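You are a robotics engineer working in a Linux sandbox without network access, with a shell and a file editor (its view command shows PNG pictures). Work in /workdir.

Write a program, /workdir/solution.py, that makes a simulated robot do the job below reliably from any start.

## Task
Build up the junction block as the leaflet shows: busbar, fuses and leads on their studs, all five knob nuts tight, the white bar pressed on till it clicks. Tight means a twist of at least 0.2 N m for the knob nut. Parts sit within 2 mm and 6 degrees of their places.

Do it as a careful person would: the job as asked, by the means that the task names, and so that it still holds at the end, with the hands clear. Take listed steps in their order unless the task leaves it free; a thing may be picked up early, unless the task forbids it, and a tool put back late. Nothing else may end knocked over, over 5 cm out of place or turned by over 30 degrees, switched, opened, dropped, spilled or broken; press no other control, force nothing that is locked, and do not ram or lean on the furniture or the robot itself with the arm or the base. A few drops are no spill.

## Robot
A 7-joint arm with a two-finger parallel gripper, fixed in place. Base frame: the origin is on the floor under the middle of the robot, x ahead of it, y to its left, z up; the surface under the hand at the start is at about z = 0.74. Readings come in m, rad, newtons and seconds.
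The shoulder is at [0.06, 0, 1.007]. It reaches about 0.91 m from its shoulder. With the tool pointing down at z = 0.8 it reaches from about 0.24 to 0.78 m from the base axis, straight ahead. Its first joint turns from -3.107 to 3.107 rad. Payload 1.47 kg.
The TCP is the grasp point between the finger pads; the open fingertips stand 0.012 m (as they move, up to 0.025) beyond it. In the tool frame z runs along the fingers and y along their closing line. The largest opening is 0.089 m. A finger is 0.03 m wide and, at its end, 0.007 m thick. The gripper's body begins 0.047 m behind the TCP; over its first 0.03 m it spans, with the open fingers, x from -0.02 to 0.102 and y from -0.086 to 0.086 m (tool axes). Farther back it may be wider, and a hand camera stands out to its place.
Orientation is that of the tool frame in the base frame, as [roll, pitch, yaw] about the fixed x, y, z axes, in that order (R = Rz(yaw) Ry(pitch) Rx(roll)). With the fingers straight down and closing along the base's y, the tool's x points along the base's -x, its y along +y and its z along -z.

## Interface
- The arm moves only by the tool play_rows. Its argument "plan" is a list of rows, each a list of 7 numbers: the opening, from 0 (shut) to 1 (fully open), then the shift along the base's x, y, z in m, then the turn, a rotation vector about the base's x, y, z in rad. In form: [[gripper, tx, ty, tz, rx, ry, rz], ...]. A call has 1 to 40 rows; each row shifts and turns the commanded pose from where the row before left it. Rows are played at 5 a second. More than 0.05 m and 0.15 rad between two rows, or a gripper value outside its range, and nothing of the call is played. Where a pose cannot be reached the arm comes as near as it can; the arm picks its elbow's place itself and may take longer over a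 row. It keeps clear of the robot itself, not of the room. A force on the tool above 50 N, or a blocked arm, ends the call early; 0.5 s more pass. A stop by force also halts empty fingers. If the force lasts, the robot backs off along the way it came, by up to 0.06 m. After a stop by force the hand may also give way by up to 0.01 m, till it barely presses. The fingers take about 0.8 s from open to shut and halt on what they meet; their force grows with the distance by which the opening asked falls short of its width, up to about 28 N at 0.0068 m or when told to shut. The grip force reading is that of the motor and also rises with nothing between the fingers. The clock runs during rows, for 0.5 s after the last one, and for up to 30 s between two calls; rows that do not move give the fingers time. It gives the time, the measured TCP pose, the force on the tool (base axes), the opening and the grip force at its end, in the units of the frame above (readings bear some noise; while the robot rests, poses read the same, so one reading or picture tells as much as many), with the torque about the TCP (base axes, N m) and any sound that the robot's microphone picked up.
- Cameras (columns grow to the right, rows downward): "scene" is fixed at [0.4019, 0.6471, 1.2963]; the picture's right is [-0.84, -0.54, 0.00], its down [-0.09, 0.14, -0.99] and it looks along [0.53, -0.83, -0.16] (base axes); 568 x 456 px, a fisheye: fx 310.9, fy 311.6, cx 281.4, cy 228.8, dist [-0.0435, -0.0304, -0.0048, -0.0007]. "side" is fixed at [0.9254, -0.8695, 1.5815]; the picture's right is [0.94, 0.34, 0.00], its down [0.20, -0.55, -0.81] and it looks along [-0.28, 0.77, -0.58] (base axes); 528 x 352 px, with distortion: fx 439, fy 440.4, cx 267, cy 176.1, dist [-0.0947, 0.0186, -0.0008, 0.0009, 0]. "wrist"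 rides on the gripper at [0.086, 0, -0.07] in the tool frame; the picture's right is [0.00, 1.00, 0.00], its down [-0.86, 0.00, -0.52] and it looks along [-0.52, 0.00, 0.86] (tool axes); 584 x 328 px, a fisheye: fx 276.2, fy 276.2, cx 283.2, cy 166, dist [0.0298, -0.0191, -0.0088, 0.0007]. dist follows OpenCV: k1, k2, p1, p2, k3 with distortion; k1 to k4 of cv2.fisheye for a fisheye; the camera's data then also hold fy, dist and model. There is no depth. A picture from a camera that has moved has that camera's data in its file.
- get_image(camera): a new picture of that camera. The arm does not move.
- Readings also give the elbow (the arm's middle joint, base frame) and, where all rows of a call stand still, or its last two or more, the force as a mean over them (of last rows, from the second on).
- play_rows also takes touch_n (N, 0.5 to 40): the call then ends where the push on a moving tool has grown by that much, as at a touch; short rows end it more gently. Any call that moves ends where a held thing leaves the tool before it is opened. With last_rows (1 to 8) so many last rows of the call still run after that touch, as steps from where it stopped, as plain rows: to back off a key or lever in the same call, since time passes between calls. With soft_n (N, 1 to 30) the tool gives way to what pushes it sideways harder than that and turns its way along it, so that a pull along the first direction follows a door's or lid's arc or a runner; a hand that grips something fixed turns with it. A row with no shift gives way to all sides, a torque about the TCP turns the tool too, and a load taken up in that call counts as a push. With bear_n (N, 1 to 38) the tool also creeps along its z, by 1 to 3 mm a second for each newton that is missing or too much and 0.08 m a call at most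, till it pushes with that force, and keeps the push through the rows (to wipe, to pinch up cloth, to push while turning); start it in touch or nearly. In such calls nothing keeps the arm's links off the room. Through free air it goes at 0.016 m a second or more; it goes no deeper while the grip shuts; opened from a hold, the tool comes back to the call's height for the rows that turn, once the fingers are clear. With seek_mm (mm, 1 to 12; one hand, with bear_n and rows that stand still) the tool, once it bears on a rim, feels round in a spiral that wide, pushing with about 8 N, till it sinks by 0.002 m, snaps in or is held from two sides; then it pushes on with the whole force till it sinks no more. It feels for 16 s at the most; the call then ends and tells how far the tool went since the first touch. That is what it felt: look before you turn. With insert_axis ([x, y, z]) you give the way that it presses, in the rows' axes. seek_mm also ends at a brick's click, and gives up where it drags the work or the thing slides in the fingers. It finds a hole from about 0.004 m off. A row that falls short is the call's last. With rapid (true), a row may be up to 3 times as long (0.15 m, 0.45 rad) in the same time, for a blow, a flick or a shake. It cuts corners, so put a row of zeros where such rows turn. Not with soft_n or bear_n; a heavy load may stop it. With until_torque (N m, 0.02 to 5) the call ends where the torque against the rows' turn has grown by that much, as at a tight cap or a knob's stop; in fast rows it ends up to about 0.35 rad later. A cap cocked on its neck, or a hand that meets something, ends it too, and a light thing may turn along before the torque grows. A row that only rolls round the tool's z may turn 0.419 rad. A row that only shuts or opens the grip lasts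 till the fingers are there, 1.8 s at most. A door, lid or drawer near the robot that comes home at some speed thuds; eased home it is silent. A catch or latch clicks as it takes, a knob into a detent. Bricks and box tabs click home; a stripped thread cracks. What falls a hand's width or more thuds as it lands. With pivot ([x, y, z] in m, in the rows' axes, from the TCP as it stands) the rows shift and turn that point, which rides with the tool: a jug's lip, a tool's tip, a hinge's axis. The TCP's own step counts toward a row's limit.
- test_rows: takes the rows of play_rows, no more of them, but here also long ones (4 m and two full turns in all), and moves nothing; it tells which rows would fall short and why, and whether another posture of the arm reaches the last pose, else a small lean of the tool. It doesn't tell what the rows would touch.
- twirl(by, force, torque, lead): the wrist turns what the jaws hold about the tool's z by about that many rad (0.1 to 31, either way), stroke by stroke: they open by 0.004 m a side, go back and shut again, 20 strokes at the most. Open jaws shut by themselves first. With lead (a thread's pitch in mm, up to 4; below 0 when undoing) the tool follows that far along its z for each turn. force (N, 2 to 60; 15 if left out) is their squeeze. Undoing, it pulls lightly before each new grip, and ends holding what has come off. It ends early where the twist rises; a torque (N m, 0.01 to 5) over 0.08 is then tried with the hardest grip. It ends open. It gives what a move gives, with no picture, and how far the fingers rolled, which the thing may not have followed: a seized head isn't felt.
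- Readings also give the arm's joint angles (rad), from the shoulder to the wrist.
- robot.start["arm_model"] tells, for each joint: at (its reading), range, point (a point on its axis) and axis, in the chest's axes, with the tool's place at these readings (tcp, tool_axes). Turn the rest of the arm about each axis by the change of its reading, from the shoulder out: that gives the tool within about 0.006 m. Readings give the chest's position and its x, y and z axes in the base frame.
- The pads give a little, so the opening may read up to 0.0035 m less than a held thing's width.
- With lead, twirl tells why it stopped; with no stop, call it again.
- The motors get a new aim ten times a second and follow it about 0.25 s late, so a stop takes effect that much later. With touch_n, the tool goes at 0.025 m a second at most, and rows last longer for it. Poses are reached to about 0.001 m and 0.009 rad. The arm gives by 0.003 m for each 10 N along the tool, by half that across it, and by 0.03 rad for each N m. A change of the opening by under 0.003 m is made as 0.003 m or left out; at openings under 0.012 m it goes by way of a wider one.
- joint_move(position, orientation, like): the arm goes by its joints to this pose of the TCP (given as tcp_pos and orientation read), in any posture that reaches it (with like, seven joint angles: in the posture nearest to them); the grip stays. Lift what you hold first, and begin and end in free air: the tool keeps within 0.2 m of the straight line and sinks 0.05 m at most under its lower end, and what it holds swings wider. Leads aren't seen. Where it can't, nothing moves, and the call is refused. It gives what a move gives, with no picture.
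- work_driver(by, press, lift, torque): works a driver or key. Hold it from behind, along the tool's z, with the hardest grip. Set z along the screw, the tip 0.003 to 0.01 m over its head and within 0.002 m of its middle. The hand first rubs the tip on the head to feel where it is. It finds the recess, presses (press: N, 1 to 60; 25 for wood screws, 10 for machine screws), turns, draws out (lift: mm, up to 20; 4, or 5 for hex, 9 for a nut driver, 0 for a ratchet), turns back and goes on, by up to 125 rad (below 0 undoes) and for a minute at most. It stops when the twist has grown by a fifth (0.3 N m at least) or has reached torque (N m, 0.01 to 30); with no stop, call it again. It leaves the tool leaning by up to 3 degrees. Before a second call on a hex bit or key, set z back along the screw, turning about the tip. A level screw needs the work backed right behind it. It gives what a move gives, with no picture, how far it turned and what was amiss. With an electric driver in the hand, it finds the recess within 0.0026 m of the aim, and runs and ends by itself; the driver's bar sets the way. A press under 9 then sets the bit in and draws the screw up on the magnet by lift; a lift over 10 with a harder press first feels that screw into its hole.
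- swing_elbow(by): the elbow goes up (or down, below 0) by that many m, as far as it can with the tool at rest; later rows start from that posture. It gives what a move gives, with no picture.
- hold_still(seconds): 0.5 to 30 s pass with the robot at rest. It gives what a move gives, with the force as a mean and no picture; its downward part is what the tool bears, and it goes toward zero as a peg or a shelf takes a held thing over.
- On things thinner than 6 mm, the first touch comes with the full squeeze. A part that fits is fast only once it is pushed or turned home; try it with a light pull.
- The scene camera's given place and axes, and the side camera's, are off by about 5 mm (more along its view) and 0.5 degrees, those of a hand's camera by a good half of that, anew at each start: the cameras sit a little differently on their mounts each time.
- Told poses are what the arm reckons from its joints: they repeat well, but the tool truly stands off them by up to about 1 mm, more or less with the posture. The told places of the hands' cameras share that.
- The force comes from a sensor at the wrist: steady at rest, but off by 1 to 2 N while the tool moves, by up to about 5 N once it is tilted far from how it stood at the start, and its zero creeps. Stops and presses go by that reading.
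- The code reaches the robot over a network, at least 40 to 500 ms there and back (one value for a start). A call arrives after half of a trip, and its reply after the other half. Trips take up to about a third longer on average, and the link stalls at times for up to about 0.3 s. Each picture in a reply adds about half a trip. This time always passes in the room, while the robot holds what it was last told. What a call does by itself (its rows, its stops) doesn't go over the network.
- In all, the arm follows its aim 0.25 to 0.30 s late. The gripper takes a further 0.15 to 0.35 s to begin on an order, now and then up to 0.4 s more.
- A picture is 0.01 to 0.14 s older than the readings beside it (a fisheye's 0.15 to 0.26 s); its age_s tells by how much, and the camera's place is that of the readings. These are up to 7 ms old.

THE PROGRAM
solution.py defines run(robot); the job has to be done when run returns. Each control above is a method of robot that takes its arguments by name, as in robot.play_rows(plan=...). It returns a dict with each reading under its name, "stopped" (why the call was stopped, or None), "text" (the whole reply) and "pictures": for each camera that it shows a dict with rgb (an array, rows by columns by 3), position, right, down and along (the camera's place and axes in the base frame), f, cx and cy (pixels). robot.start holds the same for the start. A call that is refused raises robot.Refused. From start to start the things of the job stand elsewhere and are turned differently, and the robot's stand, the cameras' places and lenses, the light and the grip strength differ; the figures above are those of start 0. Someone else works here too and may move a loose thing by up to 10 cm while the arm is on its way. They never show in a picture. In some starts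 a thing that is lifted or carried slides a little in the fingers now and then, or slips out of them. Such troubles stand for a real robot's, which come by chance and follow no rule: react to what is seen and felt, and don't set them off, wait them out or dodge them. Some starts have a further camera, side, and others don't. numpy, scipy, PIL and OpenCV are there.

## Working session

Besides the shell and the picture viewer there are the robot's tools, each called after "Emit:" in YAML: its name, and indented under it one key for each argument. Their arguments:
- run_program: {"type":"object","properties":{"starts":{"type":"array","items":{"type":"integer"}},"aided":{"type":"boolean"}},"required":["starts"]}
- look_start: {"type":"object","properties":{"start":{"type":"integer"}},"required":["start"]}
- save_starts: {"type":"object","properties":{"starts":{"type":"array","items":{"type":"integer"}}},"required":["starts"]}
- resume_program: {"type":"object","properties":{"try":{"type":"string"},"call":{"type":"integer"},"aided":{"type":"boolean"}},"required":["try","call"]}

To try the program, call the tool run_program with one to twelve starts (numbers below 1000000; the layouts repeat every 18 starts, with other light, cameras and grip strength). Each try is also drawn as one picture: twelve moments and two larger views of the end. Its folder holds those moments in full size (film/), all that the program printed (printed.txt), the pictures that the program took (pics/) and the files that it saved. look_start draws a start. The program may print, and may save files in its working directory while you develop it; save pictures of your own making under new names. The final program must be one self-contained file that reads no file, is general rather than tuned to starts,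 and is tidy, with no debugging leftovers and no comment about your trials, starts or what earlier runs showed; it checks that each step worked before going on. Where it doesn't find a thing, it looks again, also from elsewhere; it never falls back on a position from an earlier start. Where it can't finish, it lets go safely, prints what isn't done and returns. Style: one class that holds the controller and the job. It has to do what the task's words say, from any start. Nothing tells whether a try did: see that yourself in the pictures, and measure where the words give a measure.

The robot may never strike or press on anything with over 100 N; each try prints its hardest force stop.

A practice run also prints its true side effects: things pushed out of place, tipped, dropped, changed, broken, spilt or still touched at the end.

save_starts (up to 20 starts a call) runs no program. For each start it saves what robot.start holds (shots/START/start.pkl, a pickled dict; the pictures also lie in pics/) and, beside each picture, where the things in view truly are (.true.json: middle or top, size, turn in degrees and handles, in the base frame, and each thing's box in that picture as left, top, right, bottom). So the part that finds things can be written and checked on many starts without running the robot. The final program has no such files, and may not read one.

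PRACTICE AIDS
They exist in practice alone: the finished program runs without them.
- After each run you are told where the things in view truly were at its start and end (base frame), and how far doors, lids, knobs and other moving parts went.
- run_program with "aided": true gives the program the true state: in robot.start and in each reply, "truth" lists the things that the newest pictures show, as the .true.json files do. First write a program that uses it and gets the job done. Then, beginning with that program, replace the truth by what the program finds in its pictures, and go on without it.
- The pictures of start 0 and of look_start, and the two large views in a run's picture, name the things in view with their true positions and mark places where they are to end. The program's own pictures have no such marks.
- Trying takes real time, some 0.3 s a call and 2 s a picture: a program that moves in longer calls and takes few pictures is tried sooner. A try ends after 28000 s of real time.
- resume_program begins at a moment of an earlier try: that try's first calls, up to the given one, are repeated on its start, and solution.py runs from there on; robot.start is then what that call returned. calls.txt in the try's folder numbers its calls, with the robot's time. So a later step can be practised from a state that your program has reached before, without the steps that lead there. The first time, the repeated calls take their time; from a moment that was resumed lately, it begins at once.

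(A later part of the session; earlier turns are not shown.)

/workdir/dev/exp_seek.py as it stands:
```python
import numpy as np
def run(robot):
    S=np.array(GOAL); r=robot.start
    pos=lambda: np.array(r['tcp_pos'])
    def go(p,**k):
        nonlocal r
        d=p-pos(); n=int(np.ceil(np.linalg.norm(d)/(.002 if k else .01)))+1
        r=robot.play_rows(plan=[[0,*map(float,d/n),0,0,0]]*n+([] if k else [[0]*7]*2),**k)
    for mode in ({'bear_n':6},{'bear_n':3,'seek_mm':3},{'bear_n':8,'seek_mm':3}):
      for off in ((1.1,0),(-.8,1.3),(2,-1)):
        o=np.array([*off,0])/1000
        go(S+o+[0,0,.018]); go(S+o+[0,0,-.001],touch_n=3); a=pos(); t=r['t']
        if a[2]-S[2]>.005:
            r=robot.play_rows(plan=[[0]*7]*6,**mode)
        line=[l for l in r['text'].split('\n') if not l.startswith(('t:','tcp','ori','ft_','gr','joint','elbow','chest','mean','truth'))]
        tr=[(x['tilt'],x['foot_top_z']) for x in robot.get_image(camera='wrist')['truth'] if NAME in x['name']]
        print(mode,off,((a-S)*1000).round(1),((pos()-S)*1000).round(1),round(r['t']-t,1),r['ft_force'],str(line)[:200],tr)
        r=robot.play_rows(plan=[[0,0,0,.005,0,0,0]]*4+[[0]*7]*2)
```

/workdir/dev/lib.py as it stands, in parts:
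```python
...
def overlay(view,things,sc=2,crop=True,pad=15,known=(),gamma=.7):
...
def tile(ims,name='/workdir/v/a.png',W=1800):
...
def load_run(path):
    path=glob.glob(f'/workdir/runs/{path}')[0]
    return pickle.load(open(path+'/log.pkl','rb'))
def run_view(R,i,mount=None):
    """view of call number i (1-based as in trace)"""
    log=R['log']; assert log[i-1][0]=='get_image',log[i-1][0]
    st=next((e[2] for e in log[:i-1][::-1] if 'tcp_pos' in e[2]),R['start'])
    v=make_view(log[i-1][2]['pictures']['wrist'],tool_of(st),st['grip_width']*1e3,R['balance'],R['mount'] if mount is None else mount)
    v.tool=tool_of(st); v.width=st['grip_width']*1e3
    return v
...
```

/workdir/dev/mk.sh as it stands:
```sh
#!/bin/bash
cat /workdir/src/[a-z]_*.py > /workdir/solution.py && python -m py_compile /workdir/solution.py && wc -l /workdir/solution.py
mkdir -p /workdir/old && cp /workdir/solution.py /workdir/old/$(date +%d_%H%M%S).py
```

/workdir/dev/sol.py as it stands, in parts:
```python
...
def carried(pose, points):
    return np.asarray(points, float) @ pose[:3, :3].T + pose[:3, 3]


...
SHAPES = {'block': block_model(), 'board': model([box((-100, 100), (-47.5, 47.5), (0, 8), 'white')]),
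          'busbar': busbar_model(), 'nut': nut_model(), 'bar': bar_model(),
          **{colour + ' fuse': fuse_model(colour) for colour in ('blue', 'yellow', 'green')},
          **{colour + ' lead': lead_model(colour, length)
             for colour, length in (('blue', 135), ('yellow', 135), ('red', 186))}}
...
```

View /workdir/start0/pics/000_side.png

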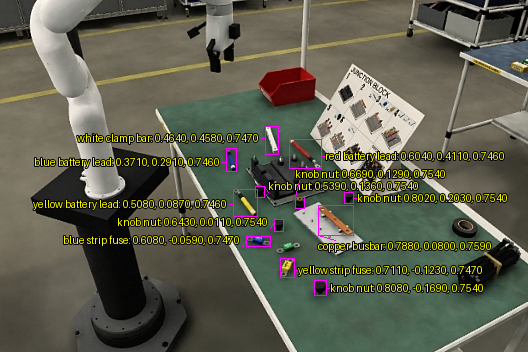

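```bash
cd /workdir && (echo "GOAL=[0.570,-0.0554,0.8102]; NAME='blue strip'"; cat dev/exp_seek.py) > solution.py && python - <<'E'
import sys; sys.path.insert(0,'dev')
from lib import *
R=load_run('011_start6')
for i in list(range(155,173))+list(range(239,256)):
    n,k,r=R['log'][i-1]
    print(i,n,{a:b for a,b in k.items() if a!='plan'},r.get('tcp_pos'),r.get('orientation'))
E
```

```text
155 test_rows {} None None
156 play_rows {} [0.5709, -0.0557, 0.8302] [3.141, 0.004, -0.002]
157 get_image {'camera': 'wrist'} None None
158 play_rows {} [0.571, -0.0558, 0.828] [3.141, 0.004, -0.002]
159 play_rows {'touch_n': 4} [0.5704, -0.0557, 0.8233] [3.141, 0.005, -0.002]
160 play_rows {} [0.5711, -0.0557, 0.8306] [-3.142, -0.002, -0.002]
161 get_image {'camera': 'wrist'} None None
162 play_rows {} [0.5708, -0.0556, 0.8284] [-3.142, 0.0, -0.002]
163 play_rows {'touch_n': 4} [0.5702, -0.0555, 0.823] [-3.142, 0.0, -0.002]
164 play_rows {} [0.5709, -0.0557, 0.8308] [-3.142, 0.0, -0.002]
165 get_image {'camera': 'wrist'} None None
166 play_rows {} [0.5709, -0.0559, 0.8284] [-3.142, 0.0, -0.002]
167 play_rows {'touch_n': 4} [0.5707, -0.0555, 0.8238] [3.142, 0.002, -0.002]
168 play_rows {} [0.5716, -0.0557, 0.8307] [3.142, 0.0, -0.002]
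169 get_image {'camera': 'wrist'} None None
170 play_rows {} [0.5704, -0.0555, 0.8284] [3.142, 0.0, -0.002]
171 play_rows {'touch_n': 4} [0.57, -0.0554, 0.8102] [3.142, -0.007, -0.002]
172 play_rows {} [0.57, -0.0554, 0.8102] [3.142, -0.007, -0.002]
239 test_rows {} None None
240 play_rows {} [0.5015, -0.0558, 0.8337] [-3.14, 0.0, 0.005]
241 get_image {'camera': 'wrist'} None None
242 play_rows {} [0.5013, -0.0558, 0.8311] [-3.14, 0.0, -0.003]
243 play_rows {'touch_n': 4} [0.5024, -0.0559, 0.8235] [-3.14, -0.002, -0.003]
244 play_rows {} [0.502, -0.0559, 0.833] [-3.14, 0.0, -0.003]
245 get_image {'camera': 'wrist'} None None
246 play_rows {} [0.502, -0.0558, 0.8303] [-3.14, 0.0, -0.003]
247 play_rows {'touch_n': 4} [0.5025, -0.0549, 0.8234] [-3.14, -0.002, -0.003]
248 play_rows {} [0.5025, -0.0552, 0.8332] [-3.14, 0.0, -0.003]
249 get_image {'camera': 'wrist'} None None
250 play_rows {} [0.5025, -0.0552, 0.831] [-3.14, 0.0, -0.003]
251 play_rows {'touch_n': 4} [0.5029, -0.0552, 0.8234] [-3.14, -0.002, -0.003]
252 play_rows {} [0.5028, -0.0551, 0.8332] [-3.14, 0.0, -0.003]
253 get_image {'camera': 'wrist'} None None
254 play_rows {} [0.5006, -0.0552, 0.831] [-3.14, -0.002, -0.003]
255 play_rows {'touch_n': 4} [0.5015, -0.0554, 0.8112] [-3.14, 0.0, -0.003]
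```

Emit:
resume_program:
  try: "011_start6"
  call: 157
  aided: true

```text
start 6: the program ran to its end; ended at 327 s after 45 calls; force stops 0; side effects: jb fuse2 is still touched; picture: runs/012_start6/film.png
truly, at the start (base frame, m): copper busbar middle [0.546, -0.252, 0.759], turned -96.0 degrees; yellow strip fuse middle [0.354, -0.177, 0.747], turned 79.0 degrees; blue strip fuse middle [0.461, -0.51, 0.747], turned 42.0 degrees; red battery lead middle [0.498, 0.44, 0.746], turned 98.0 degrees; yellow battery lead middle [0.406, 0.155, 0.746], turned 154.0 degrees; blue battery lead middle [0.463, 0.335, 0.746], turned 84.0 degrees; knob nut middle [0.629, -0.16, 0.754], turned -132.0 degrees; knob nut middle [0.653, -0.064, 0.754], turned 130.0 degrees; knob nut middle [0.306, -0.362, 0.754], turned -172.0 degrees; knob nut middle [0.653, -0.26, 0.754], turned 81.0 degrees; knob nut middle [0.368, -0.088, 0.754], turned -73.0 degrees; white clamp bar middle [0.654, 0.169, 0.747], turned 85.0 degrees; green strip fuse middle [0.4, -0.28, 0.747], turned -90.0 degrees; nut board middle [0.52, -0.249, 0.749], turned -96.0 degrees
truly, at the end (base frame, m): copper busbar middle [0.596, 0.0, 0.781], turned 90.0 degrees; yellow strip fuse middle [0.354, -0.177, 0.747], turned 79.0 degrees; blue strip fuse middle [0.571, -0.054, 0.807], turned 90.0 degrees; red battery lead middle [0.498, 0.44, 0.746], turned 98.0 degrees; yellow battery lead middle [0.406, 0.155, 0.746], turned 154.0 degrees; blue battery lead middle [0.463, 0.335, 0.746], turned 84.0 degrees; knob nut middle [0.63, -0.159, 0.754], turned -133.0 degrees; knob nut middle [0.653, -0.064, 0.754], turned 130.0 degrees; knob nut middle [0.306, -0.362, 0.754],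 turned -172.0 degrees; knob nut middle [0.653, -0.26, 0.754], turned 81.0 degrees; knob nut middle [0.368, -0.088, 0.754], turned -73.0 degrees; white clamp bar middle [0.654, 0.169, 0.747], turned 85.0 degrees; nut board middle [0.52, -0.249, 0.749], turned -96.0 degrees; leaflet middle [0.804, -0.018, 0.873], turned -85.0 degrees; green strip fuse middle [0.4, -0.28, 0.747], turned -90.0 degrees
{'bear_n': 6} (1.1, 0) [ 1.2  0.5 13.7] [ 1.8  0.6 13.7] 1.8 [-0.2, 0.5, 5.0] [] [(0, [0.794, 0.808])]
{'bear_n': 6} (-0.8, 1.3) [-0.9  0.9 13.4] [-0.7  0.5  8.9] 1.8 [0.6, -2.1, 0.2] [] [(1, [0.789, 0.803])]
{'bear_n': 6} (2, -1) [ 2.4 -0.8 13.7] [ 3.1 -0.8 13.9] 1.8 [-0.9, 0.3, 6.6] [] [(0, [0.794, 0.808])]
{'bear_n': 3, 'seek_mm': 3} (1.1, 0) [ 1.4  0.4 13.8] [-0.2  0.2  0.1] 5.0 [-0.5, 0.2, 0.5] ['the tool went since the first touch: [-0.0016, -0.0004, -0.0137]', 'stopped in row 6: it sank and bears again, or is held from two sides; the commanded pose is now the measured one'] [(0, [0.78, 0.794])]
{'bear_n': 3, 'seek_mm': 3} (-0.8, 1.3) [-1.1  1.4 13.7] [-0.6  0.1  0.1] 5.1 [-0.2, 0.2, 0.6] ['the tool went since the first touch: [0.0003, -0.0012, -0.0138]', 'stopped in row 6: it sank and bears again, or is held from two sides; the commanded pose is now the measured one'] [(0, [0.78, 0.794])]
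{'bear_n': 3, 'seek_mm': 3} (2, -1) [ 2.  -1.  13.8] [-0.5 -0.1 -0.1] 5.8 [-0.3, 0.1, 0.9] ['the tool went since the first touch: [-0.0028, 0.0009, -0.0138]', 'stopped in row 6: it sank and bears again, or is held from two sides; the commanded pose is now the measured one'] [(0, [0.78, 0.794])]
{'bear_n': 8, 'seek_mm': 3} (1.1, 0) [ 0.5 -0.2 13.1] [-0.1 -0.7 -0.1] 3.3 [-0.2, 0.3, 0.5] ['the tool went since the first touch: [-0.0008, -0.0006, -0.013]', 'stopped in row 6: it sank and bears again, or is held from two sides; the commanded pose is now the measured one'] [(0, [0.78, 0.794])]
{'bear_n': 8, 'seek_mm': 3} (-0.8, 1.3) [-0.8  1.3 13.7] [-1.1  0.2 -0.1] 18.2 [0.1, 1.5, 8.4] ['the tool went since the first touch: [-0.0007, -0.0003, 0.0]'] [(0, [0.78, 0.794])]
{'bear_n': 8, 'seek_mm': 3} (2, -1) [ 1.9 -0.8 13.8] [-0.3  0.7  0.2] 6.9 [-0.4, -0.4, 0.6] ['the tool went since the first touch: [-0.0028, 0.0018, -0.0137]', 'stopped in row 6: it sank and bears again, or is held from two sides; the commanded pose is now the measured one'] [(1, [0.78, 0.795])]
```

```bash
cd /workdir && (echo "GOAL=[0.5015,-0.0554,0.8112]; NAME='blue battery'"; sed "s/for mode in .*/for mode in ({'bear_n':2,'seek_mm':3},{'bear_n':3,'seek_mm':3}):/" dev/exp_seek.py) > solution.py
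```

```text
(no output)
```

Emit:
resume_program:
  try: "011_start6"
  call: 241
  aided: true

```text
start 6: the program ran to its end; ended at 376 s after 24 calls; force stops 0; side effects: jb lead3 is still touched; picture: runs/013_start6/film.png
truly, at the start (base frame, m): copper busbar middle [0.546, -0.252, 0.759], turned -96.0 degrees; yellow strip fuse middle [0.354, -0.177, 0.747], turned 79.0 degrees; blue strip fuse middle [0.461, -0.51, 0.747], turned 42.0 degrees; red battery lead middle [0.498, 0.44, 0.746], turned 98.0 degrees; yellow battery lead middle [0.406, 0.155, 0.746], turned 154.0 degrees; blue battery lead middle [0.463, 0.335, 0.746], turned 84.0 degrees; knob nut middle [0.629, -0.16, 0.754], turned -132.0 degrees; knob nut middle [0.653, -0.064, 0.754], turned 130.0 degrees; knob nut middle [0.306, -0.362, 0.754], turned -172.0 degrees; knob nut middle [0.653, -0.26, 0.754], turned 81.0 degrees; knob nut middle [0.368, -0.088, 0.754], turned -73.0 degrees; white clamp bar middle [0.654, 0.169, 0.747], turned 85.0 degrees; green strip fuse middle [0.4, -0.28, 0.747], turned -90.0 degrees; nut board middle [0.52, -0.249, 0.749], turned -96.0 degrees
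truly, at the end (base frame, m): copper busbar middle [0.596, 0.0, 0.781], turned 90.0 degrees; yellow strip fuse middle [0.57, 0.055, 0.787], turned 90.0 degrees; blue strip fuse middle [0.571, -0.055, 0.787], turned 90.0 degrees; red battery lead middle [0.498, 0.44, 0.746], turned 98.0 degrees; yellow battery lead middle [0.406, 0.155, 0.746], turned 154.0 degrees; blue battery lead middle [0.477, -0.056, 0.814], turned 90.0 degrees; knob nut middle [0.63, -0.159, 0.754], turned -133.0 degrees; knob nut middle [0.653, -0.064, 0.754], turned 130.0 degrees; knob nut middle [0.306, -0.362, 0.754], turned -172.0 degrees; knob nut middle [0.653, -0.26, 0.754], turned 81.0 degrees; knob nut middle [0.368, -0.088, 0.754], turned -73.0 degrees; white clamp bar middle [0.654, 0.169, 0.747], turned 85.0 degrees; nut board middle [0.52, -0.249, 0.749], turned -96.0 degrees; green strip fuse middle [0.4, -0.28, 0.747], turned -90.0 degrees; leaflet middle [0.804, -0.018, 0.873], turned -85.0 degrees
{'bear_n': 2, 'seek_mm': 3} (1.1, 0) [1.  0.6 2.8] [1.  0.6 2.8] 0.0 [0.2, 2.3, 0.1] ["stopped in row 11: the force on the tool changed by as much as was asked; the commanded pose now lies on the row's line, as far along as the tool got"] [(121, [0.782, 0.804])]
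{'bear_n': 2, 'seek_mm': 3} (-0.8, 1.3) [-0.3  0.9  2.1] [-0.3  0.9  2.1] 0.0 [0.0, -1.2, -1.0] ["stopped in row 11: the force on the tool changed by as much as was asked; the commanded pose now lies on the row's line, as far along as the tool got"] [(121, [0.781, 0.804])]
{'bear_n': 2, 'seek_mm': 3} (2, -1) [ 2.7 -0.3  4.1] [ 2.7 -0.3  4.1] 0.0 [1.1, 2.3, -0.1] ["stopped in row 10: the force on the tool changed by as much as was asked; the commanded pose now lies on the row's line, as far along as the tool got"] [(121, [0.783, 0.805])]
{'bear_n': 3, 'seek_mm': 3} (1.1, 0) [1.8 1.1 2.3] [1.8 1.1 2.3] 0.0 [0.1, 0.6, 0.0] ["stopped in row 11: the force on the tool changed by as much as was asked; the commanded pose now lies on the row's line, as far along as the tool got"] [(121, [0.781, 0.804])]
{'bear_n': 3, 'seek_mm': 3} (-0.8, 1.3) [0.2 1.1 1.9] [0.2 1.1 1.9] 0.0 [-0.1, 0.2, -1.1] ["stopped in row 11: the force on the tool changed by as much as was asked; the commanded pose now lies on the row's line, as far along as the tool got"] [(121, [0.781, 0.803])]
{'bear_n': 3, 'seek_mm': 3} (2, -1) [2.2 0.1 3.8] [2.2 0.1 3.8] 0.0 [0.9, 2.0, -0.1] ["stopped in row 11: the force on the tool changed by as much as was asked; the commanded pose now lies on the row's line, as far along as the tool got"] [(121, [0.783, 0.805])]
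```

```bash
cd /workdir && python - <<'E'
import sys; sys.path.insert(0,'dev')
from lib import *
R=load_run('011_start6')
for i in range(220,262):
    n,k,r=R['log'][i-1]
    if n=='get_image':
        print(i,[ {a:b for a,b in t.items() if a in('centre','tilt','foot_top_z','yaw','turn')} for t in r['truth'] if 'blue battery' in t['name']])
E
ls runs/013_start6 runs/013_start6/pics
```

```text
221 [{'centre': [0.463, 0.335, 0.746], 'yaw': 84.0, 'tilt': 0, 'foot_top_z': [0.74, 0.753]}]
227 [{'centre': [0.463, 0.335, 0.746], 'yaw': 83.0, 'tilt': 0, 'foot_top_z': [0.74, 0.753]}]
230 [{'centre': [0.463, 0.335, 0.746], 'yaw': 83.0, 'tilt': 0, 'foot_top_z': [0.74, 0.753]}]
233 [{'centre': [0.463, 0.335, 0.746], 'yaw': 83.0, 'tilt': 0, 'foot_top_z': [0.74, 0.753]}]
237 [{'centre': [0.463, 0.335, 0.746], 'yaw': 84.0, 'tilt': 0, 'foot_top_z': [0.74, 0.753]}]
241 [{'centre': [0.482, -0.055, 0.813], 'yaw': -90.0, 'tilt': 0, 'foot_top_z': [0.807, 0.82]}]
245 [{'centre': [0.483, -0.055, 0.813], 'yaw': -90.0, 'tilt': 0, 'foot_top_z': [0.806, 0.82]}]
249 [{'centre': [0.483, -0.055, 0.813], 'yaw': -90.0, 'tilt': 0, 'foot_top_z': [0.806, 0.82]}]
253 [{'centre': [0.483, -0.055, 0.813], 'yaw': -90.0, 'tilt': 0, 'foot_top_z': [0.806, 0.82]}]
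258 [{'centre': [0.482, -0.055, 0.791], 'yaw': -90.0, 'tilt': 0, 'foot_top_z': [0.784, 0.798]}]
261 [{'centre': [0.482, -0.055, 0.791], 'yaw': -90.0, 'tilt': 0, 'foot_top_z': [0.784, 0.798]}]
runs/013_start6:
calls.txt
film
film.png
pics
printed.txt
solution.py

runs/013_start6/pics:
278_wrist.json
278_wrist.png
281_wrist.json
281_wrist.png
285_wrist.json
285_wrist.png
289_wrist.json
289_wrist.png
294_wrist.json
294_wrist.png
298_wrist.json
298_wrist.png
302_wrist.json
302_wrist.png
```

```bash
cd /workdir && tail -26 runs/013_start6/calls.txt | cut -c1-200; python - <<'E'
import cv2,numpy as np,glob
ims=[cv2.imread(f) for f in sorted(glob.glob('runs/013_start6/pics/*.png'))[:4]]
cv2.imwrite('v/a.png',np.vstack([np.hstack(ims[:2]),np.hstack(ims[2:])]))
E
```

```text
240 338.1 s play_rows
241 338.2 s get_image
242 339.7 s play_rows
243 342.6 s play_rows
244 342.7 s get_image
245 344.5 s play_rows
246 346.0 s play_rows
247 348.9 s play_rows
248 349.0 s get_image
249 350.9 s play_rows
250 352.4 s play_rows
251 355.1 s play_rows
252 355.2 s get_image
253 357.0 s play_rows
254 358.5 s play_rows
255 361.4 s play_rows
256 361.5 s get_image
257 363.4 s play_rows
258 364.8 s play_rows
259 367.7 s play_rows
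260 367.8 s get_image
261 369.7 s play_rows
262 371.1 s play_rows
263 374.0 s play_rows
264 374.1 s get_image
265 375.9 s play_rows
```

View /workdir/v/a.png

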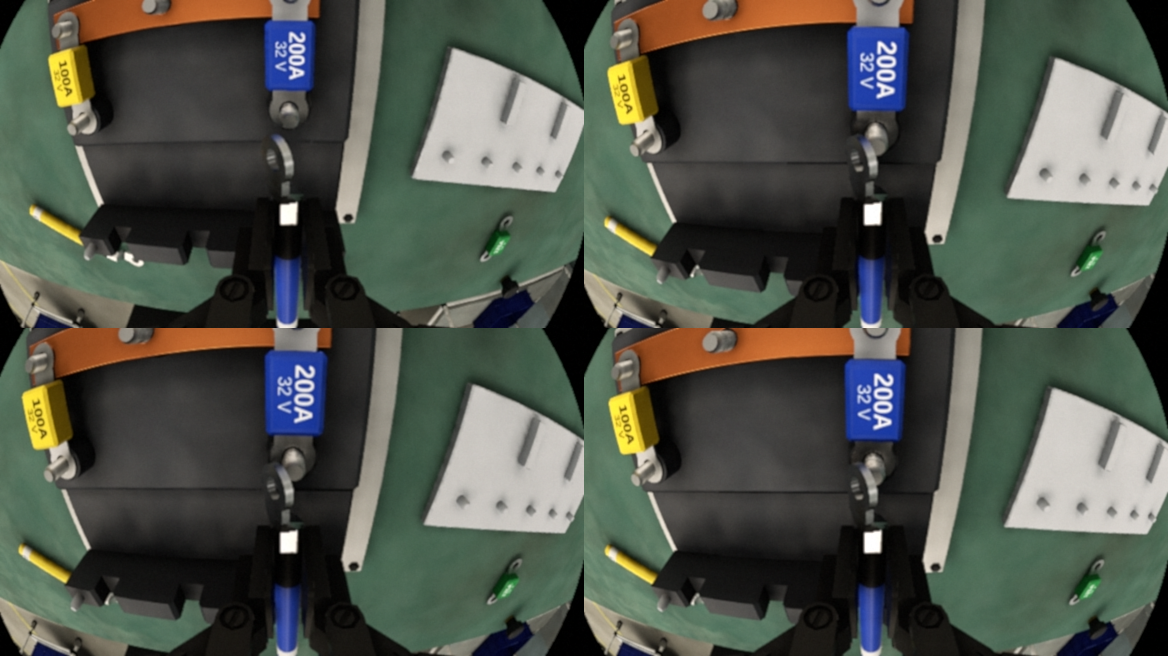

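View /workdir/runs/013_start6/film.png

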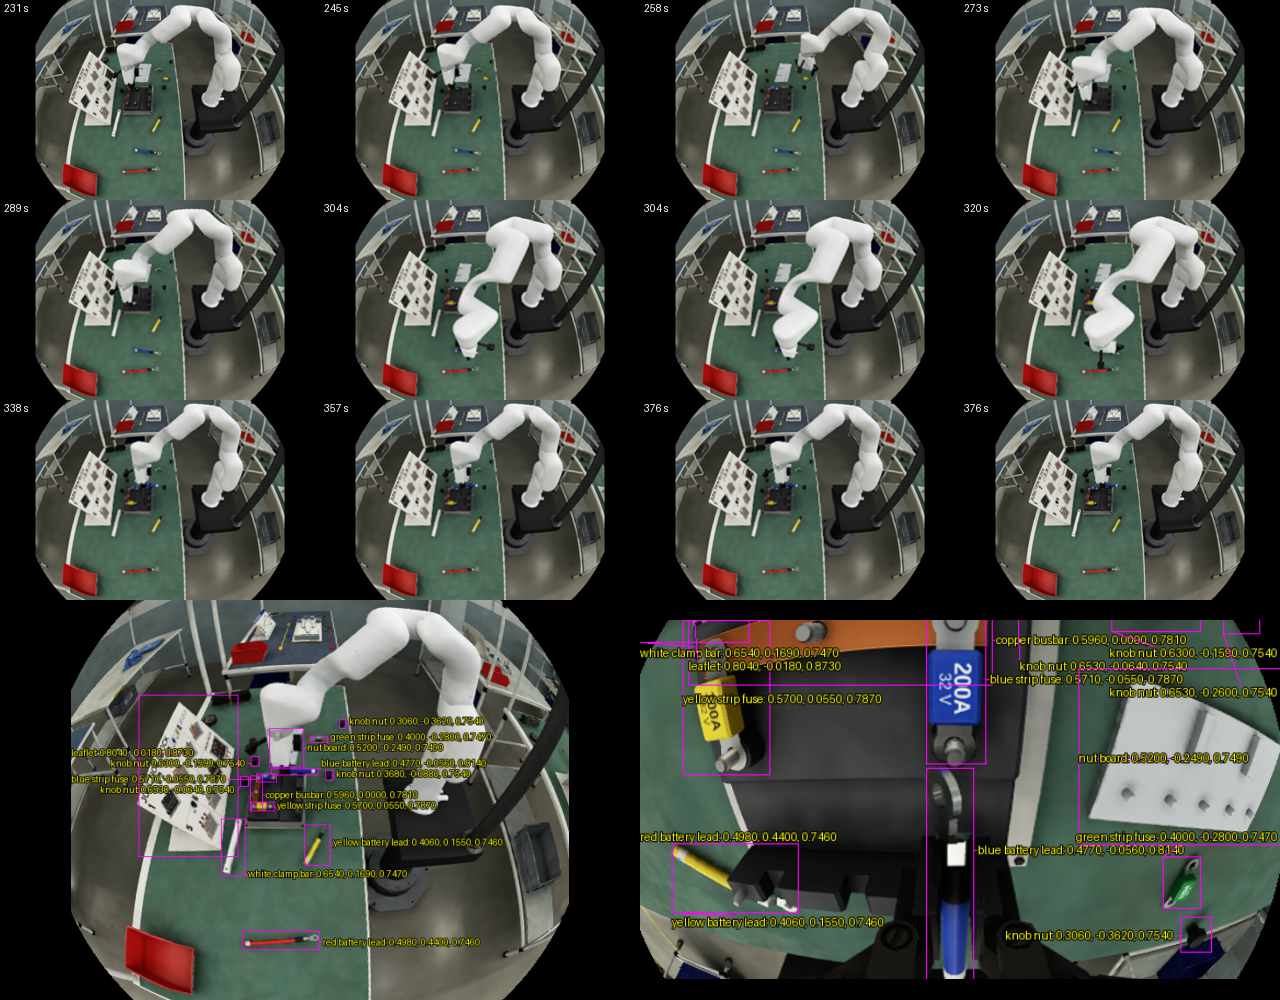

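```bash
cd /workdir && sed -n '64,76p' runs/011_start6/trace.txt | cut -c1-230; sed -n '215,241p' runs/013_start6/calls.txt | tr '\n' ';'; echo; sed -n '215,241p' runs/011_start6/calls.txt | tr '\n' ';'
```

```text
#208 t=292 seated yellow fuse [-0.1 0.1 -0.0 | [-0.  0.  0.]] sup 0.70 right 0.91
#214 t=300 identify blue lead at [462.8 333.9 745.9] yaw 174 tilt 0.0 sup 0.44 right 0.87 news 0.80 [(8, 1.37)] TRUE [0.2 1.1 0.1] tilt 0
#217 t=304 hover [1.5  0.49 0.  ] sup 0.65 right 0.85 cost 0.4 state [  0.72 510.16 766.4    2.31   0.     0.  ] q7 -2.128
#220 t=309 gripped short 0.0 F=[-0.3  0.2 -0.1] Tz=0.02 w=12.8 
#221 t=309 reference [-0.2 -0.1 -0.0 | [ 0.  -0.1 -0.2]] 0.50  w=12.8 TRUE [ 1.3  0.4 -0.1] tilt 0
#222 t=310 !! play_rows stopped in row 5: the held thing left the tool; the commanded pose is now the measured one [] [0.4457, 0.3362, 0.8017] 0.0
#222 PRINT blue lead: a move ended early (stopped in row 5: the held thing left the tool; the commanded pose is now the measured one)
#230 t=320 identify blue lead at [462.9 334.5 745.9] yaw 174 tilt 0.0 sup 0.45 right 0.86 news 0.78 [(13, 2.0), (10, 1.4)] TRUE [0.1 0.5 0.1] tilt 0
#233 t=325 hover [ 0.95 -0.03 -0.  ] sup 0.65 right 0.84 cost 0.5 state [  0.72 510.65 766.4    2.31   0.     0.  ] q7 -2.098
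#236 t=330 gripped short 0.0 F=[-0.2  0.4  0. ] Tz=0.00 w=12.8 
#237 t=330 reference [-0.2 -0.0 -0.0 | [ 0. -0. -0.]] 0.49  w=12.8 TRUE [ 0.9  0.3 -0.1] tilt 0
#241 t=338 inspect [-1.1 0.4 -0.0 | [-0.   0.1 -0. ]] 0.48 [-1.1 0.4 -0.2 | [-0.1  0.2 -0. ]] 0.51 px 1.8 w=12.8 TRUE [-0.3 -0.9  0. ] tilt 0
#243 t=341 thread short 12.4 block [ 0.16 -0.2 ] sup 0.35 off [ 0.78 -0.32 12.52] F=[-0.6  0.5  0.4] Tz=0.01 w=12.8
215 301.3 s test_rows;216 303.7 s play_rows;217 303.8 s get_image;218 304.8 s play_rows;219 307.2 s play_rows;220 308.8 s play_rows;221 308.9 s get_image;222 310.6 s play_rows;223 312.2 s play_rows;224 313.8 s play_rows;225 314.6 s test_rows;226 316.0 s play_rows;227 316.1 s get_image;228 316.3 s test_rows;229 320.0 s play_rows;230 320.1 s get_image;231 321.5 s test_rows;232 325.1 s play_rows;233 325.2 s get_image;234 326.2 s play_rows;235 328.6 s play_rows;236 330.3 s play_rows;237 330.4 s get_image;238 332.1 s play_rows;239 332.5 s test_rows;240 338.1 s play_rows;241 338.2 s get_image;
215 301.3 s test_rows;216 303.8 s play_rows;217 303.9 s get_image;218 304.8 s play_rows;219 307.3 s play_rows;220 308.7 s play_rows;221 308.8 s get_image;222 310.4 s play_rows;223 311.8 s play_rows;224 313.4 s play_rows;225 314.2 s test_rows;226 316.1 s play_rows;227 316.2 s get_image;228 316.5 s test_rows;229 320.1 s play_rows;230 320.2 s get_image;231 321.6 s test_rows;232 325.3 s play_rows;233 325.4 s get_image;234 326.3 s play_rows;235 328.8 s play_rows;236 330.4 s play_rows;237 330.5 s get_image;238 332.2 s play_rows;239 332.6 s test_rows;240 338.2 s play_rows;241 338.4 s get_image;
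```

```bash
cd /workdir && for d in runs/009* runs/01[01]*; do echo == $d; grep -A3 "!! .*left the tool" $d/trace.txt | grep -E "left the tool|identify" | grep -v PRINT | sed -E 's/!! play_rows stopped in//; s/the held thing left the tool; the commanded pose is now the measured one//; s/sup .*TRUE/TRUE/' | cut -c1-150; done; grep -h -m1 -B0 "inspect" /dev/null; grep -n "identify blue lead" -A6 runs/011_start16/trace.txt | cut -c1-170 | head -12
```

```text
== runs/009_start6
#342 t=540  row 9:  [] [0.6228, -0.1045, 0.8548] 0.0
#350 t=550 identify nut at [ 626.5 -118.7  753.2] yaw -0 tilt 0.0 sup 0.36 right 0.98 news 0.95 [(0, 2.33), (1, 2.29), (70, 1.84), (64, 1.87), (70, 1.
#398 t=615  row 5:  [] [0.6597, -0.1295, 0.8558] 0.0
#406 t=624 identify nut at [ 638.6 -115.   751.7] yaw 90 tilt 70.5 sup 0.06 right 0.04 news -0.90 [(70, -27164707.09), (78, -28171213.17), (70, -28084
#412 t=636 identify nut at [ 708.8 -180.6  753.2] yaw 0 tilt 180.0 sup 0.40 right 0.91 news 0.81 [(179, 2.31), (178, 2.26), (70, 1.44), (67, 1.44), (7
== runs/009_start9
== runs/010_start6
== runs/011_start10
== runs/011_start16
#594 t=1041  row 17:  [] [0.553, 0.2181, 0.8578] 0.0
#602 t=1051 identify nut at [561.7 201.2 760.6] yaw -111 tilt 90.0 TRUE [-1.7 -6.2  1.4] tilt 0
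#608 t=1058 identify nut at [560.5 195.6 761. ] yaw -0 tilt 0.0 TRUE [-0.5 -0.6  1. ] tilt 0
== runs/011_start4
#447 t=936  row 27:  [] [0.6779, -0.0818, 0.806] 0.0
#455 t=948 identify nut none [] 
#461 t=957 identify nut at [635.  -97.7 752.6] yaw -94 tilt 90.0 TRUE [ 1.  -0.3  0.4] tilt 90
== runs/011_start5
== runs/011_start6
#55 t=102  row 8:  [] [0.5702, -0.1899, 0.8393] 0.0
#63 t=112 identify busbar at [ 583.8 -206.7  758.8] yaw 51 tilt 3.9 TRUE [-3.8 -3.3  2.2] tilt 13
#222 t=310  row 5:  [] [0.4457, 0.3362, 0.8017] 0.0
#230 t=320 identify blue lead at [462.9 334.5 745.9] yaw 174 tilt 0.0 TRUE [0.1 0.5 0.1] tilt 0
#451 t=722  row 5:  ['heard: thud'] [0.3989, -0.0889, 0.8697] 0.0
#459 t=735 identify nut at [381.4 -83.2 751.4] yaw -138 tilt 70.5 TRUE [-5.4 -4.8  2.6] tilt 0
#465 t=744 identify nut at [374.6 -87.9 753.2] yaw 0 tilt 0.0 TRUE [ 1.4 -0.1  0.8] tilt 0
== runs/011_start8
#495 t=945  row 14:  [] [0.3722, -0.4862, 0.8299] 0.0
#503 t=955 identify nut none [] 
#509 t=962 identify nut at [ 428.8 -441.6  752.9] yaw -1 tilt 0.0 TRUE [ 3.2  1.6 11.1] tilt 105
#607 t=1154  row 5:  [] [0.7976, -0.1906, 0.8052] 0.0
#615 t=1163 identify bar at [ 778.5 -211.6  747.3] yaw 46 tilt 3.8 TRUE [-1.5 -0.4 -0.3] tilt 0
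28:#124 t=188 identify blue lead at [152.1 679.2 745.7] yaw -120 tilt 0.0 sup 0.48 right 0.87 news 0.81 [(7, 2.01)] TRUE [-0.1  0.8  0.3] tilt 0
29-#127 t=192 hover [-0.15  0.1   0.  ] sup 0.56 right 0.88 cost 0.2 state [  1.45 667.89 766.2   -0.4    0.     0.  ] q7 0.452
30-#130 t=198 gripped short 0.0 F=[0.1 0.3 0.1] Tz=0.01 w=12.9 
31-#131 t=198 reference [-0.5 0.3 -0.0 | [-0.  -0.1 -0.1]] 0.44  w=12.9 TRUE [ 0.6 -0.3 -0.3] tilt 0
32-#135 t=205 down short 6.3 F=[ 0.2  0.4 -0.2] Tz=0.00 w=12.9 [  1.45 609.48 766.5   -0.51  -0.    -0.  ]
33:#143 t=214 identify blue lead at [142.4 620.6 745.7] yaw -126 tilt 0.0 sup 0.49 right 0.84 news 0.78 [(8, 2.07)] TRUE [-0.4  0.4  0.3] tilt 0
34-#146 t=219 hover [ 0.52  0.57 -0.  ] sup 0.66 right 0.73 cost 0.5 state [  1.45 609.45 766.2    2.63   0.     0.  ] q7 -2.297
35-#149 t=224 gripped short 0.0 F=[0.2 0.5 0.1] Tz=0.00 w=12.9 
36-#150 t=224 reference [-0.6 -0.3 -0.0 | [ 0.  -0.  -0.1]] 0.54  w=12.9 TRUE [ 0.7  0.7 -0.3] tilt 0
37-#154 t=233 inspect [0.2 0.1 0.0 | [ 0.   0.1 -0. ]] 0.36 [1.5 0.2 1.0 | [ 0.   2.9 -0. ]] 0.47 px 5.3 w=12.9 TRUE [ 0.5 -0.5  0.6] tilt 4
38-#156 t=237 thread short -0.1 block [-0.26  0.1 ] sup 0.39 off [-0.25  0.64 -0.07] F=[0.  0.1 0.9] Tz=0.01 w=12.9
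39-#159 t=240 seated blue lead [0.1 0.3 0.0 | [ 0.  -0.  -0.2]] sup 0.64 right 0.80grep: runs/010_start6/trace.txt: No such file or directory
```

```bash
cd /workdir && python - <<'E'
import sys; sys.path.insert(0,'dev')
from lib import *
R=load_run('011_start16')
g=R['log'][155][2]['tcp_pos']; print(R['log'][153][0],R['log'][155][0],g)
s=open('dev/exp_seek.py').read().replace("for mode in ({'bear_n':6},{'bear_n':3,'seek_mm':3},{'bear_n':8,'seek_mm':3})","for mode in ({'bear_n':2,'seek_mm':3},{'bear_n':3,'seek_mm':3})")
open('solution.py','w').write(f"GOAL={g}; NAME='blue battery'\n"+s)
E
```

```text
get_image play_rows [0.4638, 0.316, 0.8114]
```

Emit:
resume_program:
  try: "011_start16"
  call: 154
  aided: true

```text
start 16: the program ran to its end; ended at 294 s after 29 calls; force stops 0; side effects: jb lead3 is still touched; picture: runs/014_start16/film.png
truly, at the start (base frame, m): copper busbar middle [0.655, 0.175, 0.759], turned -52.0 degrees; yellow strip fuse middle [0.393, 0.177, 0.747], turned 128.0 degrees; blue strip fuse middle [0.333, 0.261, 0.747], turned -179.0 degrees; red battery lead middle [0.19, 0.509, 0.746], turned 141.0 degrees; yellow battery lead middle [0.309, 0.662, 0.746], turned 5.0 degrees; blue battery lead middle [0.152, 0.68, 0.746], turned 150.0 degrees; knob nut middle [0.685, 0.261, 0.754], turned 91.0 degrees; knob nut middle [0.574, 0.027, 0.754], turned 155.0 degrees; knob nut middle [0.578, 0.361, 0.762], turned 121.0 degrees; knob nut middle [0.554, 0.475, 0.754], turned 163.0 degrees; knob nut middle [0.633, 0.404, 0.754], turned 129.0 degrees; white clamp bar middle [0.229, 0.406, 0.747], turned -105.0 degrees
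truly, at the end (base frame, m): copper busbar middle [0.492, 0.421, 0.781], turned -45.0 degrees; yellow strip fuse middle [0.435, 0.443, 0.787], turned 135.0 degrees; blue strip fuse middle [0.512, 0.364, 0.787], turned 135.0 degrees; red battery lead middle [0.19, 0.509, 0.746], turned 141.0 degrees; yellow battery lead middle [0.309, 0.662, 0.746], turned 5.0 degrees; blue battery lead middle [0.45, 0.302, 0.811], turned -45.0 degrees; knob nut middle [0.685, 0.261, 0.754], turned 91.0 degrees; knob nut middle [0.574, 0.027, 0.754], turned 155.0 degrees; knob nut middle [0.578, 0.361, 0.762], turned 121.0 degrees; knob nut middle [0.554, 0.475, 0.754], turned 163.0 degrees; knob nut middle [0.633, 0.404, 0.754], turned 129.0 degrees; white clamp bar middle [0.229, 0.406, 0.747], turned -105.0 degrees; nut board middle [0.634, 0.159, 0.749], turned -52.0 degrees; green strip fuse middle [0.552, 0.085, 0.747], turned -45.0 degrees; leaflet middle [0.673, 0.58, 0.873], turned -51.0 degrees
{'bear_n': 2, 'seek_mm': 3} (1.1, 0) [1.1 0.3 8.2] [ 0.2 -1.5  1.5] 5.3 [-0.3, 0.2, 0.4] ['the tool went since the first touch: [-0.001, -0.0014, -0.0066]', 'stopped in row 6: it sank and bears again, or is held from two sides; the commanded pose is now the measured one'] [(3, [0.782, 0.804])]
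{'bear_n': 2, 'seek_mm': 3} (-0.8, 1.3) [0.  0.7 8.7] [-0.1 -1.4  0.4] 4.8 [-0.1, -0.1, 0.2] ['the tool went since the first touch: [-0.0003, -0.0019, -0.0084]', 'stopped in row 6: it sank and bears again, or is held from two sides; the commanded pose is now the measured one'] [(2, [0.783, 0.801])]
{'bear_n': 2, 'seek_mm': 3} (2, -1) [ 2.7 -1.4  9.4] [ 0.2 -0.9 -0.8] 5.2 [0.4, 0.7, 0.1] ['the tool went since the first touch: [-0.0021, 0.0005, -0.0101]', 'stopped in row 6: it sank and bears again, or is held from two sides; the commanded pose is now the measured one'] [(1, [0.784, 0.799])]
{'bear_n': 3, 'seek_mm': 3} (1.1, 0) [ 0.5 -0.1  0.7] [ 0.5 -0.1  0.7] 0.0 [-0.1, -0.4, -0.3] ["stopped in row 11: the force on the tool changed by as much as was asked; the commanded pose now lies on the row's line, as far along as the tool got"] [(2, [0.785, 0.801])]
{'bear_n': 3, 'seek_mm': 3} (-0.8, 1.3) [-0.3  2.1 10.4] [ 0.6  0.1 -1.1] 6.2 [0.6, -0.3, 0.4] ['the tool went since the first touch: [0.0013, -0.0015, -0.0115]', 'stopped in row 6: it sank and bears again, or is held from two sides; the commanded pose is now the measured one'] [(1, [0.784, 0.798])]
{'bear_n': 3, 'seek_mm': 3} (2, -1) [ 2.7 -0.1 11.2] [ 0.2  0.1 -1.3] 5.1 [0.0, 0.0, 0.7] ['the tool went since the first touch: [-0.0018, 0.0008, -0.0122]', 'stopped in row 6: it sank and bears again, or is held from two sides; the commanded pose is now the measured one'] [(1, [0.784, 0.798])]
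```

```bash
cd /workdir && dev/mk.sh && cut -c1-260 runs/011_start5/trace.txt | head -8; python - <<'E'
import sys; sys.path.insert(0,'dev')
from lib import *
R=load_run('011_start5')
print([(n,carried(p,SHAPES[n].middle).round(0) if n in SHAPES else p[:3,3].round(0)) for n,p,d in R['things']])
for i,(n,k,r) in enumerate(R['log']):
    if 'joint angles' in r and i>15: print(i+1,r['tcp_pos'],r['joint angles'])
V=[run_view(R,i+1) for i,e in enumerate(R['log']) if e[0]=='get_image'][:7]
tile([np.ascontiguousarray(v.image.clip(0,255).astype(np.uint8)[::-1,::-1,::-1]) for v in V[1:5]],W=1200)
E
```

```text
1365 /workdir/solution.py
#40 test_rows row 6 (row 6: the arm is stretched; short by 0.02 m and 0.0 rad; another posture of the arm reaches the last pose)
#41 test_rows row 6 (row 6: the arm is stretched; short by 0.02 m and 0.0 rad; another posture of the arm reaches the last pose)
#42 test_rows row 6 (row 6: the arm is stretched; short by 0.02 m and 0.0 rad; another posture of the arm reaches the last pose)
#43 test_rows row 6 (row 6: the arm is stretched; short by 0.02 m and 0.0 rad; another posture of the arm reaches the last pose)
#44 test_rows row 6 (row 6: the arm is stretched; short by 0.02 m and 0.0 rad; another posture of the arm reaches the last pose)
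#45 test_rows row 6 (row 6: the arm is stretched; short by 0.02 m and 0.0 rad; another posture of the arm reaches the last pose)
#46 test_rows row 6 (row 6: the arm is stretched; short by 0.02 m and 0.0 rad; another posture of the arm reaches the last pose)
Traceback (most recent call last):
[('block', array([685., 150., 775.])), ('leaflet', array([1054.,  139.,  740.])), ('board', array([ 697., -171.,  744.])), ('clutter', array([  0.,   0., 740.])), ('clutter', array([  0.,   0., 740.])), ('clutter', array([  0.,   0., 740.])), ('bar', array([740., 555., 747.])), ('yellow lead', array([526., 277., 746.])), ('blue fuse', array([490., -35., 747.])), ('green fuse', array([ 556., -126.,  747.])), ('nut', array([487., 181., 754.]))]
17 [0.3541, 0.3265, 1.0699] [0.92, -0.557, -0.073, 2.499, -0.084, 0.597, 0.068]
20 [0.196, 0.4177, 1.0697] [1.241, -0.649, 0.021, 2.758, 0.033, 0.131, -0.019]
23 [0.6854, 0.1461, 0.8918] [0.529, 0.48, -0.34, 1.749, 0.241, 0.649, -0.154]
26 [0.6838, 0.1302, 0.8898] [0.716, 0.787, -0.773, 1.337, 0.552, 1.234, 2.082]
29 [0.6764, 0.1608, 0.8902] [0.19, 0.642, 0.093, 1.365, -0.065, 1.134, -2.339]
32 [0.7223, 0.192, 0.9341] [0.335, 0.918, -0.131, 0.773, 0.108, 1.456, -0.789]
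35 [0.6999, 0.1506, 0.8328] [0.454, 0.813, -0.335, 1.283, 0.271, 1.091, 0.115]
36 [0.7008, 0.1505, 0.7943] [0.447, 0.867, -0.318, 1.302, 0.283, 1.016, 0.108]
37 [0.701, 0.1505, 0.7943] [0.445, 0.867, -0.318, 1.302, 0.283, 1.016, 0.108]
38 [0.7005, 0.1507, 0.7952] [0.445, 0.866, -0.318, 1.302, 0.281, 1.018, 0.108]
39 [0.7008, 0.1501, 0.8406] [0.445, 0.805, -0.326, 1.272, 0.26, 1.107, 0.12]
```

View /workdir/v/a.png

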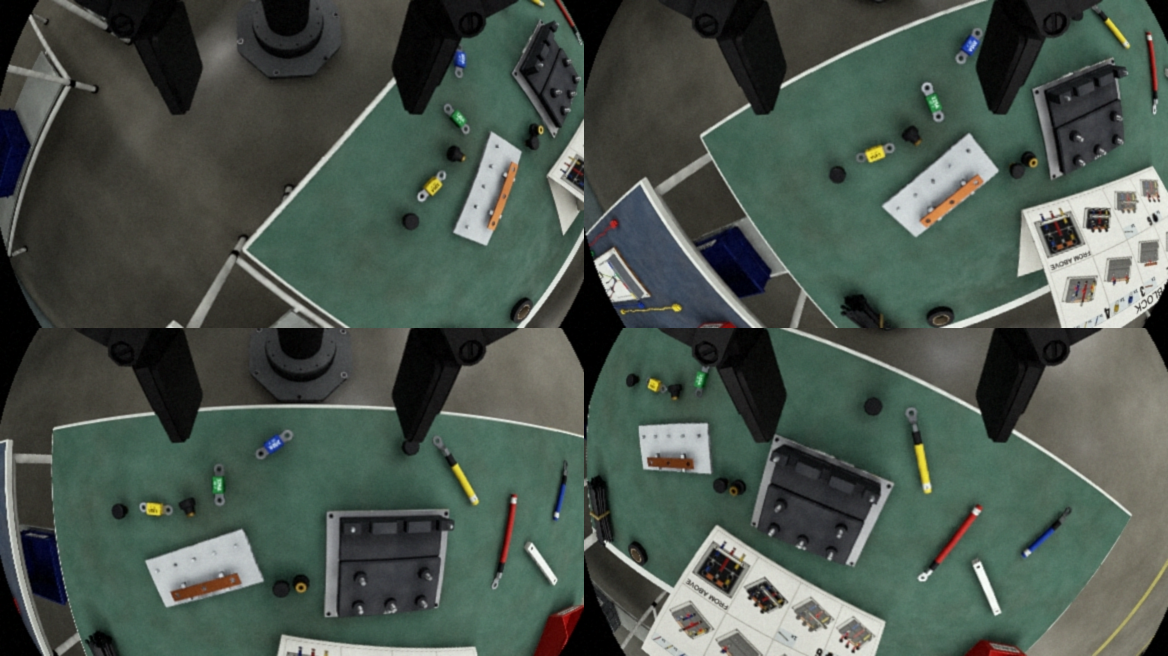

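```bash
cd /workdir && tail -1 runs/011_start5/trace.txt; for s in 4 6 8 10 16; do tail -1 runs/011_start$s/trace.txt; done; python - <<'E'
import sys; sys.path.insert(0,'dev')
from lib import *
R=load_run('011_start5')
idx=[i+1 for i,e in enumerate(R['log']) if e[0]=='get_image']
V=[run_view(R,i) for i in idx]
b=Record(shape=SHAPES['block'],pose=R['things'][0][1])
tile([overlay(v,[b],sc=1.5,crop=False) for v in V[7:11]],W=1800)
E
```

```text
cpu 46.57181319 table 739.9000000000001 mount [1.5 2.5 -0.5 | [ 0.5 -0.8  1.4]] block [745.5 148.7 739.9 | [ 0.  -0.  -1.4]]
cpu 85.62612435300001 table 739.1 mount [-0.5 -2.4 3.1 | [0.1 0.6 0.4]] block [597.8 -386.0 739.1 | [  0.    0.  -45.3]]
cpu 86.984036261 table 739.4 mount [-1.4 0.3 1.4 | [ 0.3 -0.2 -0. ]] block [595.3 -0.8 739.4 | [0.  0.  0.1]]
cpu 97.028019269 table 739.1 mount [1.9 1.9 3.1 | [ 0.1 -0.1 -0.2]] block [633.9 -279.2 739.1 | [  0.    0.  -44.9]]
cpu 91.96427384 table 739.1 mount [1.7 -0.8 -2.2 | [0.  0.1 0.1]] block [598.7 -315.2 739.1 | [  0.   0. -45.]]
cpu 87.979527216 table 739.2 mount [-1.6 0.7 -0.7 | [ 0.1  0.1 -0.1]] block [492.7 421.6 739.2 | [-0.  0. 45.]]
```

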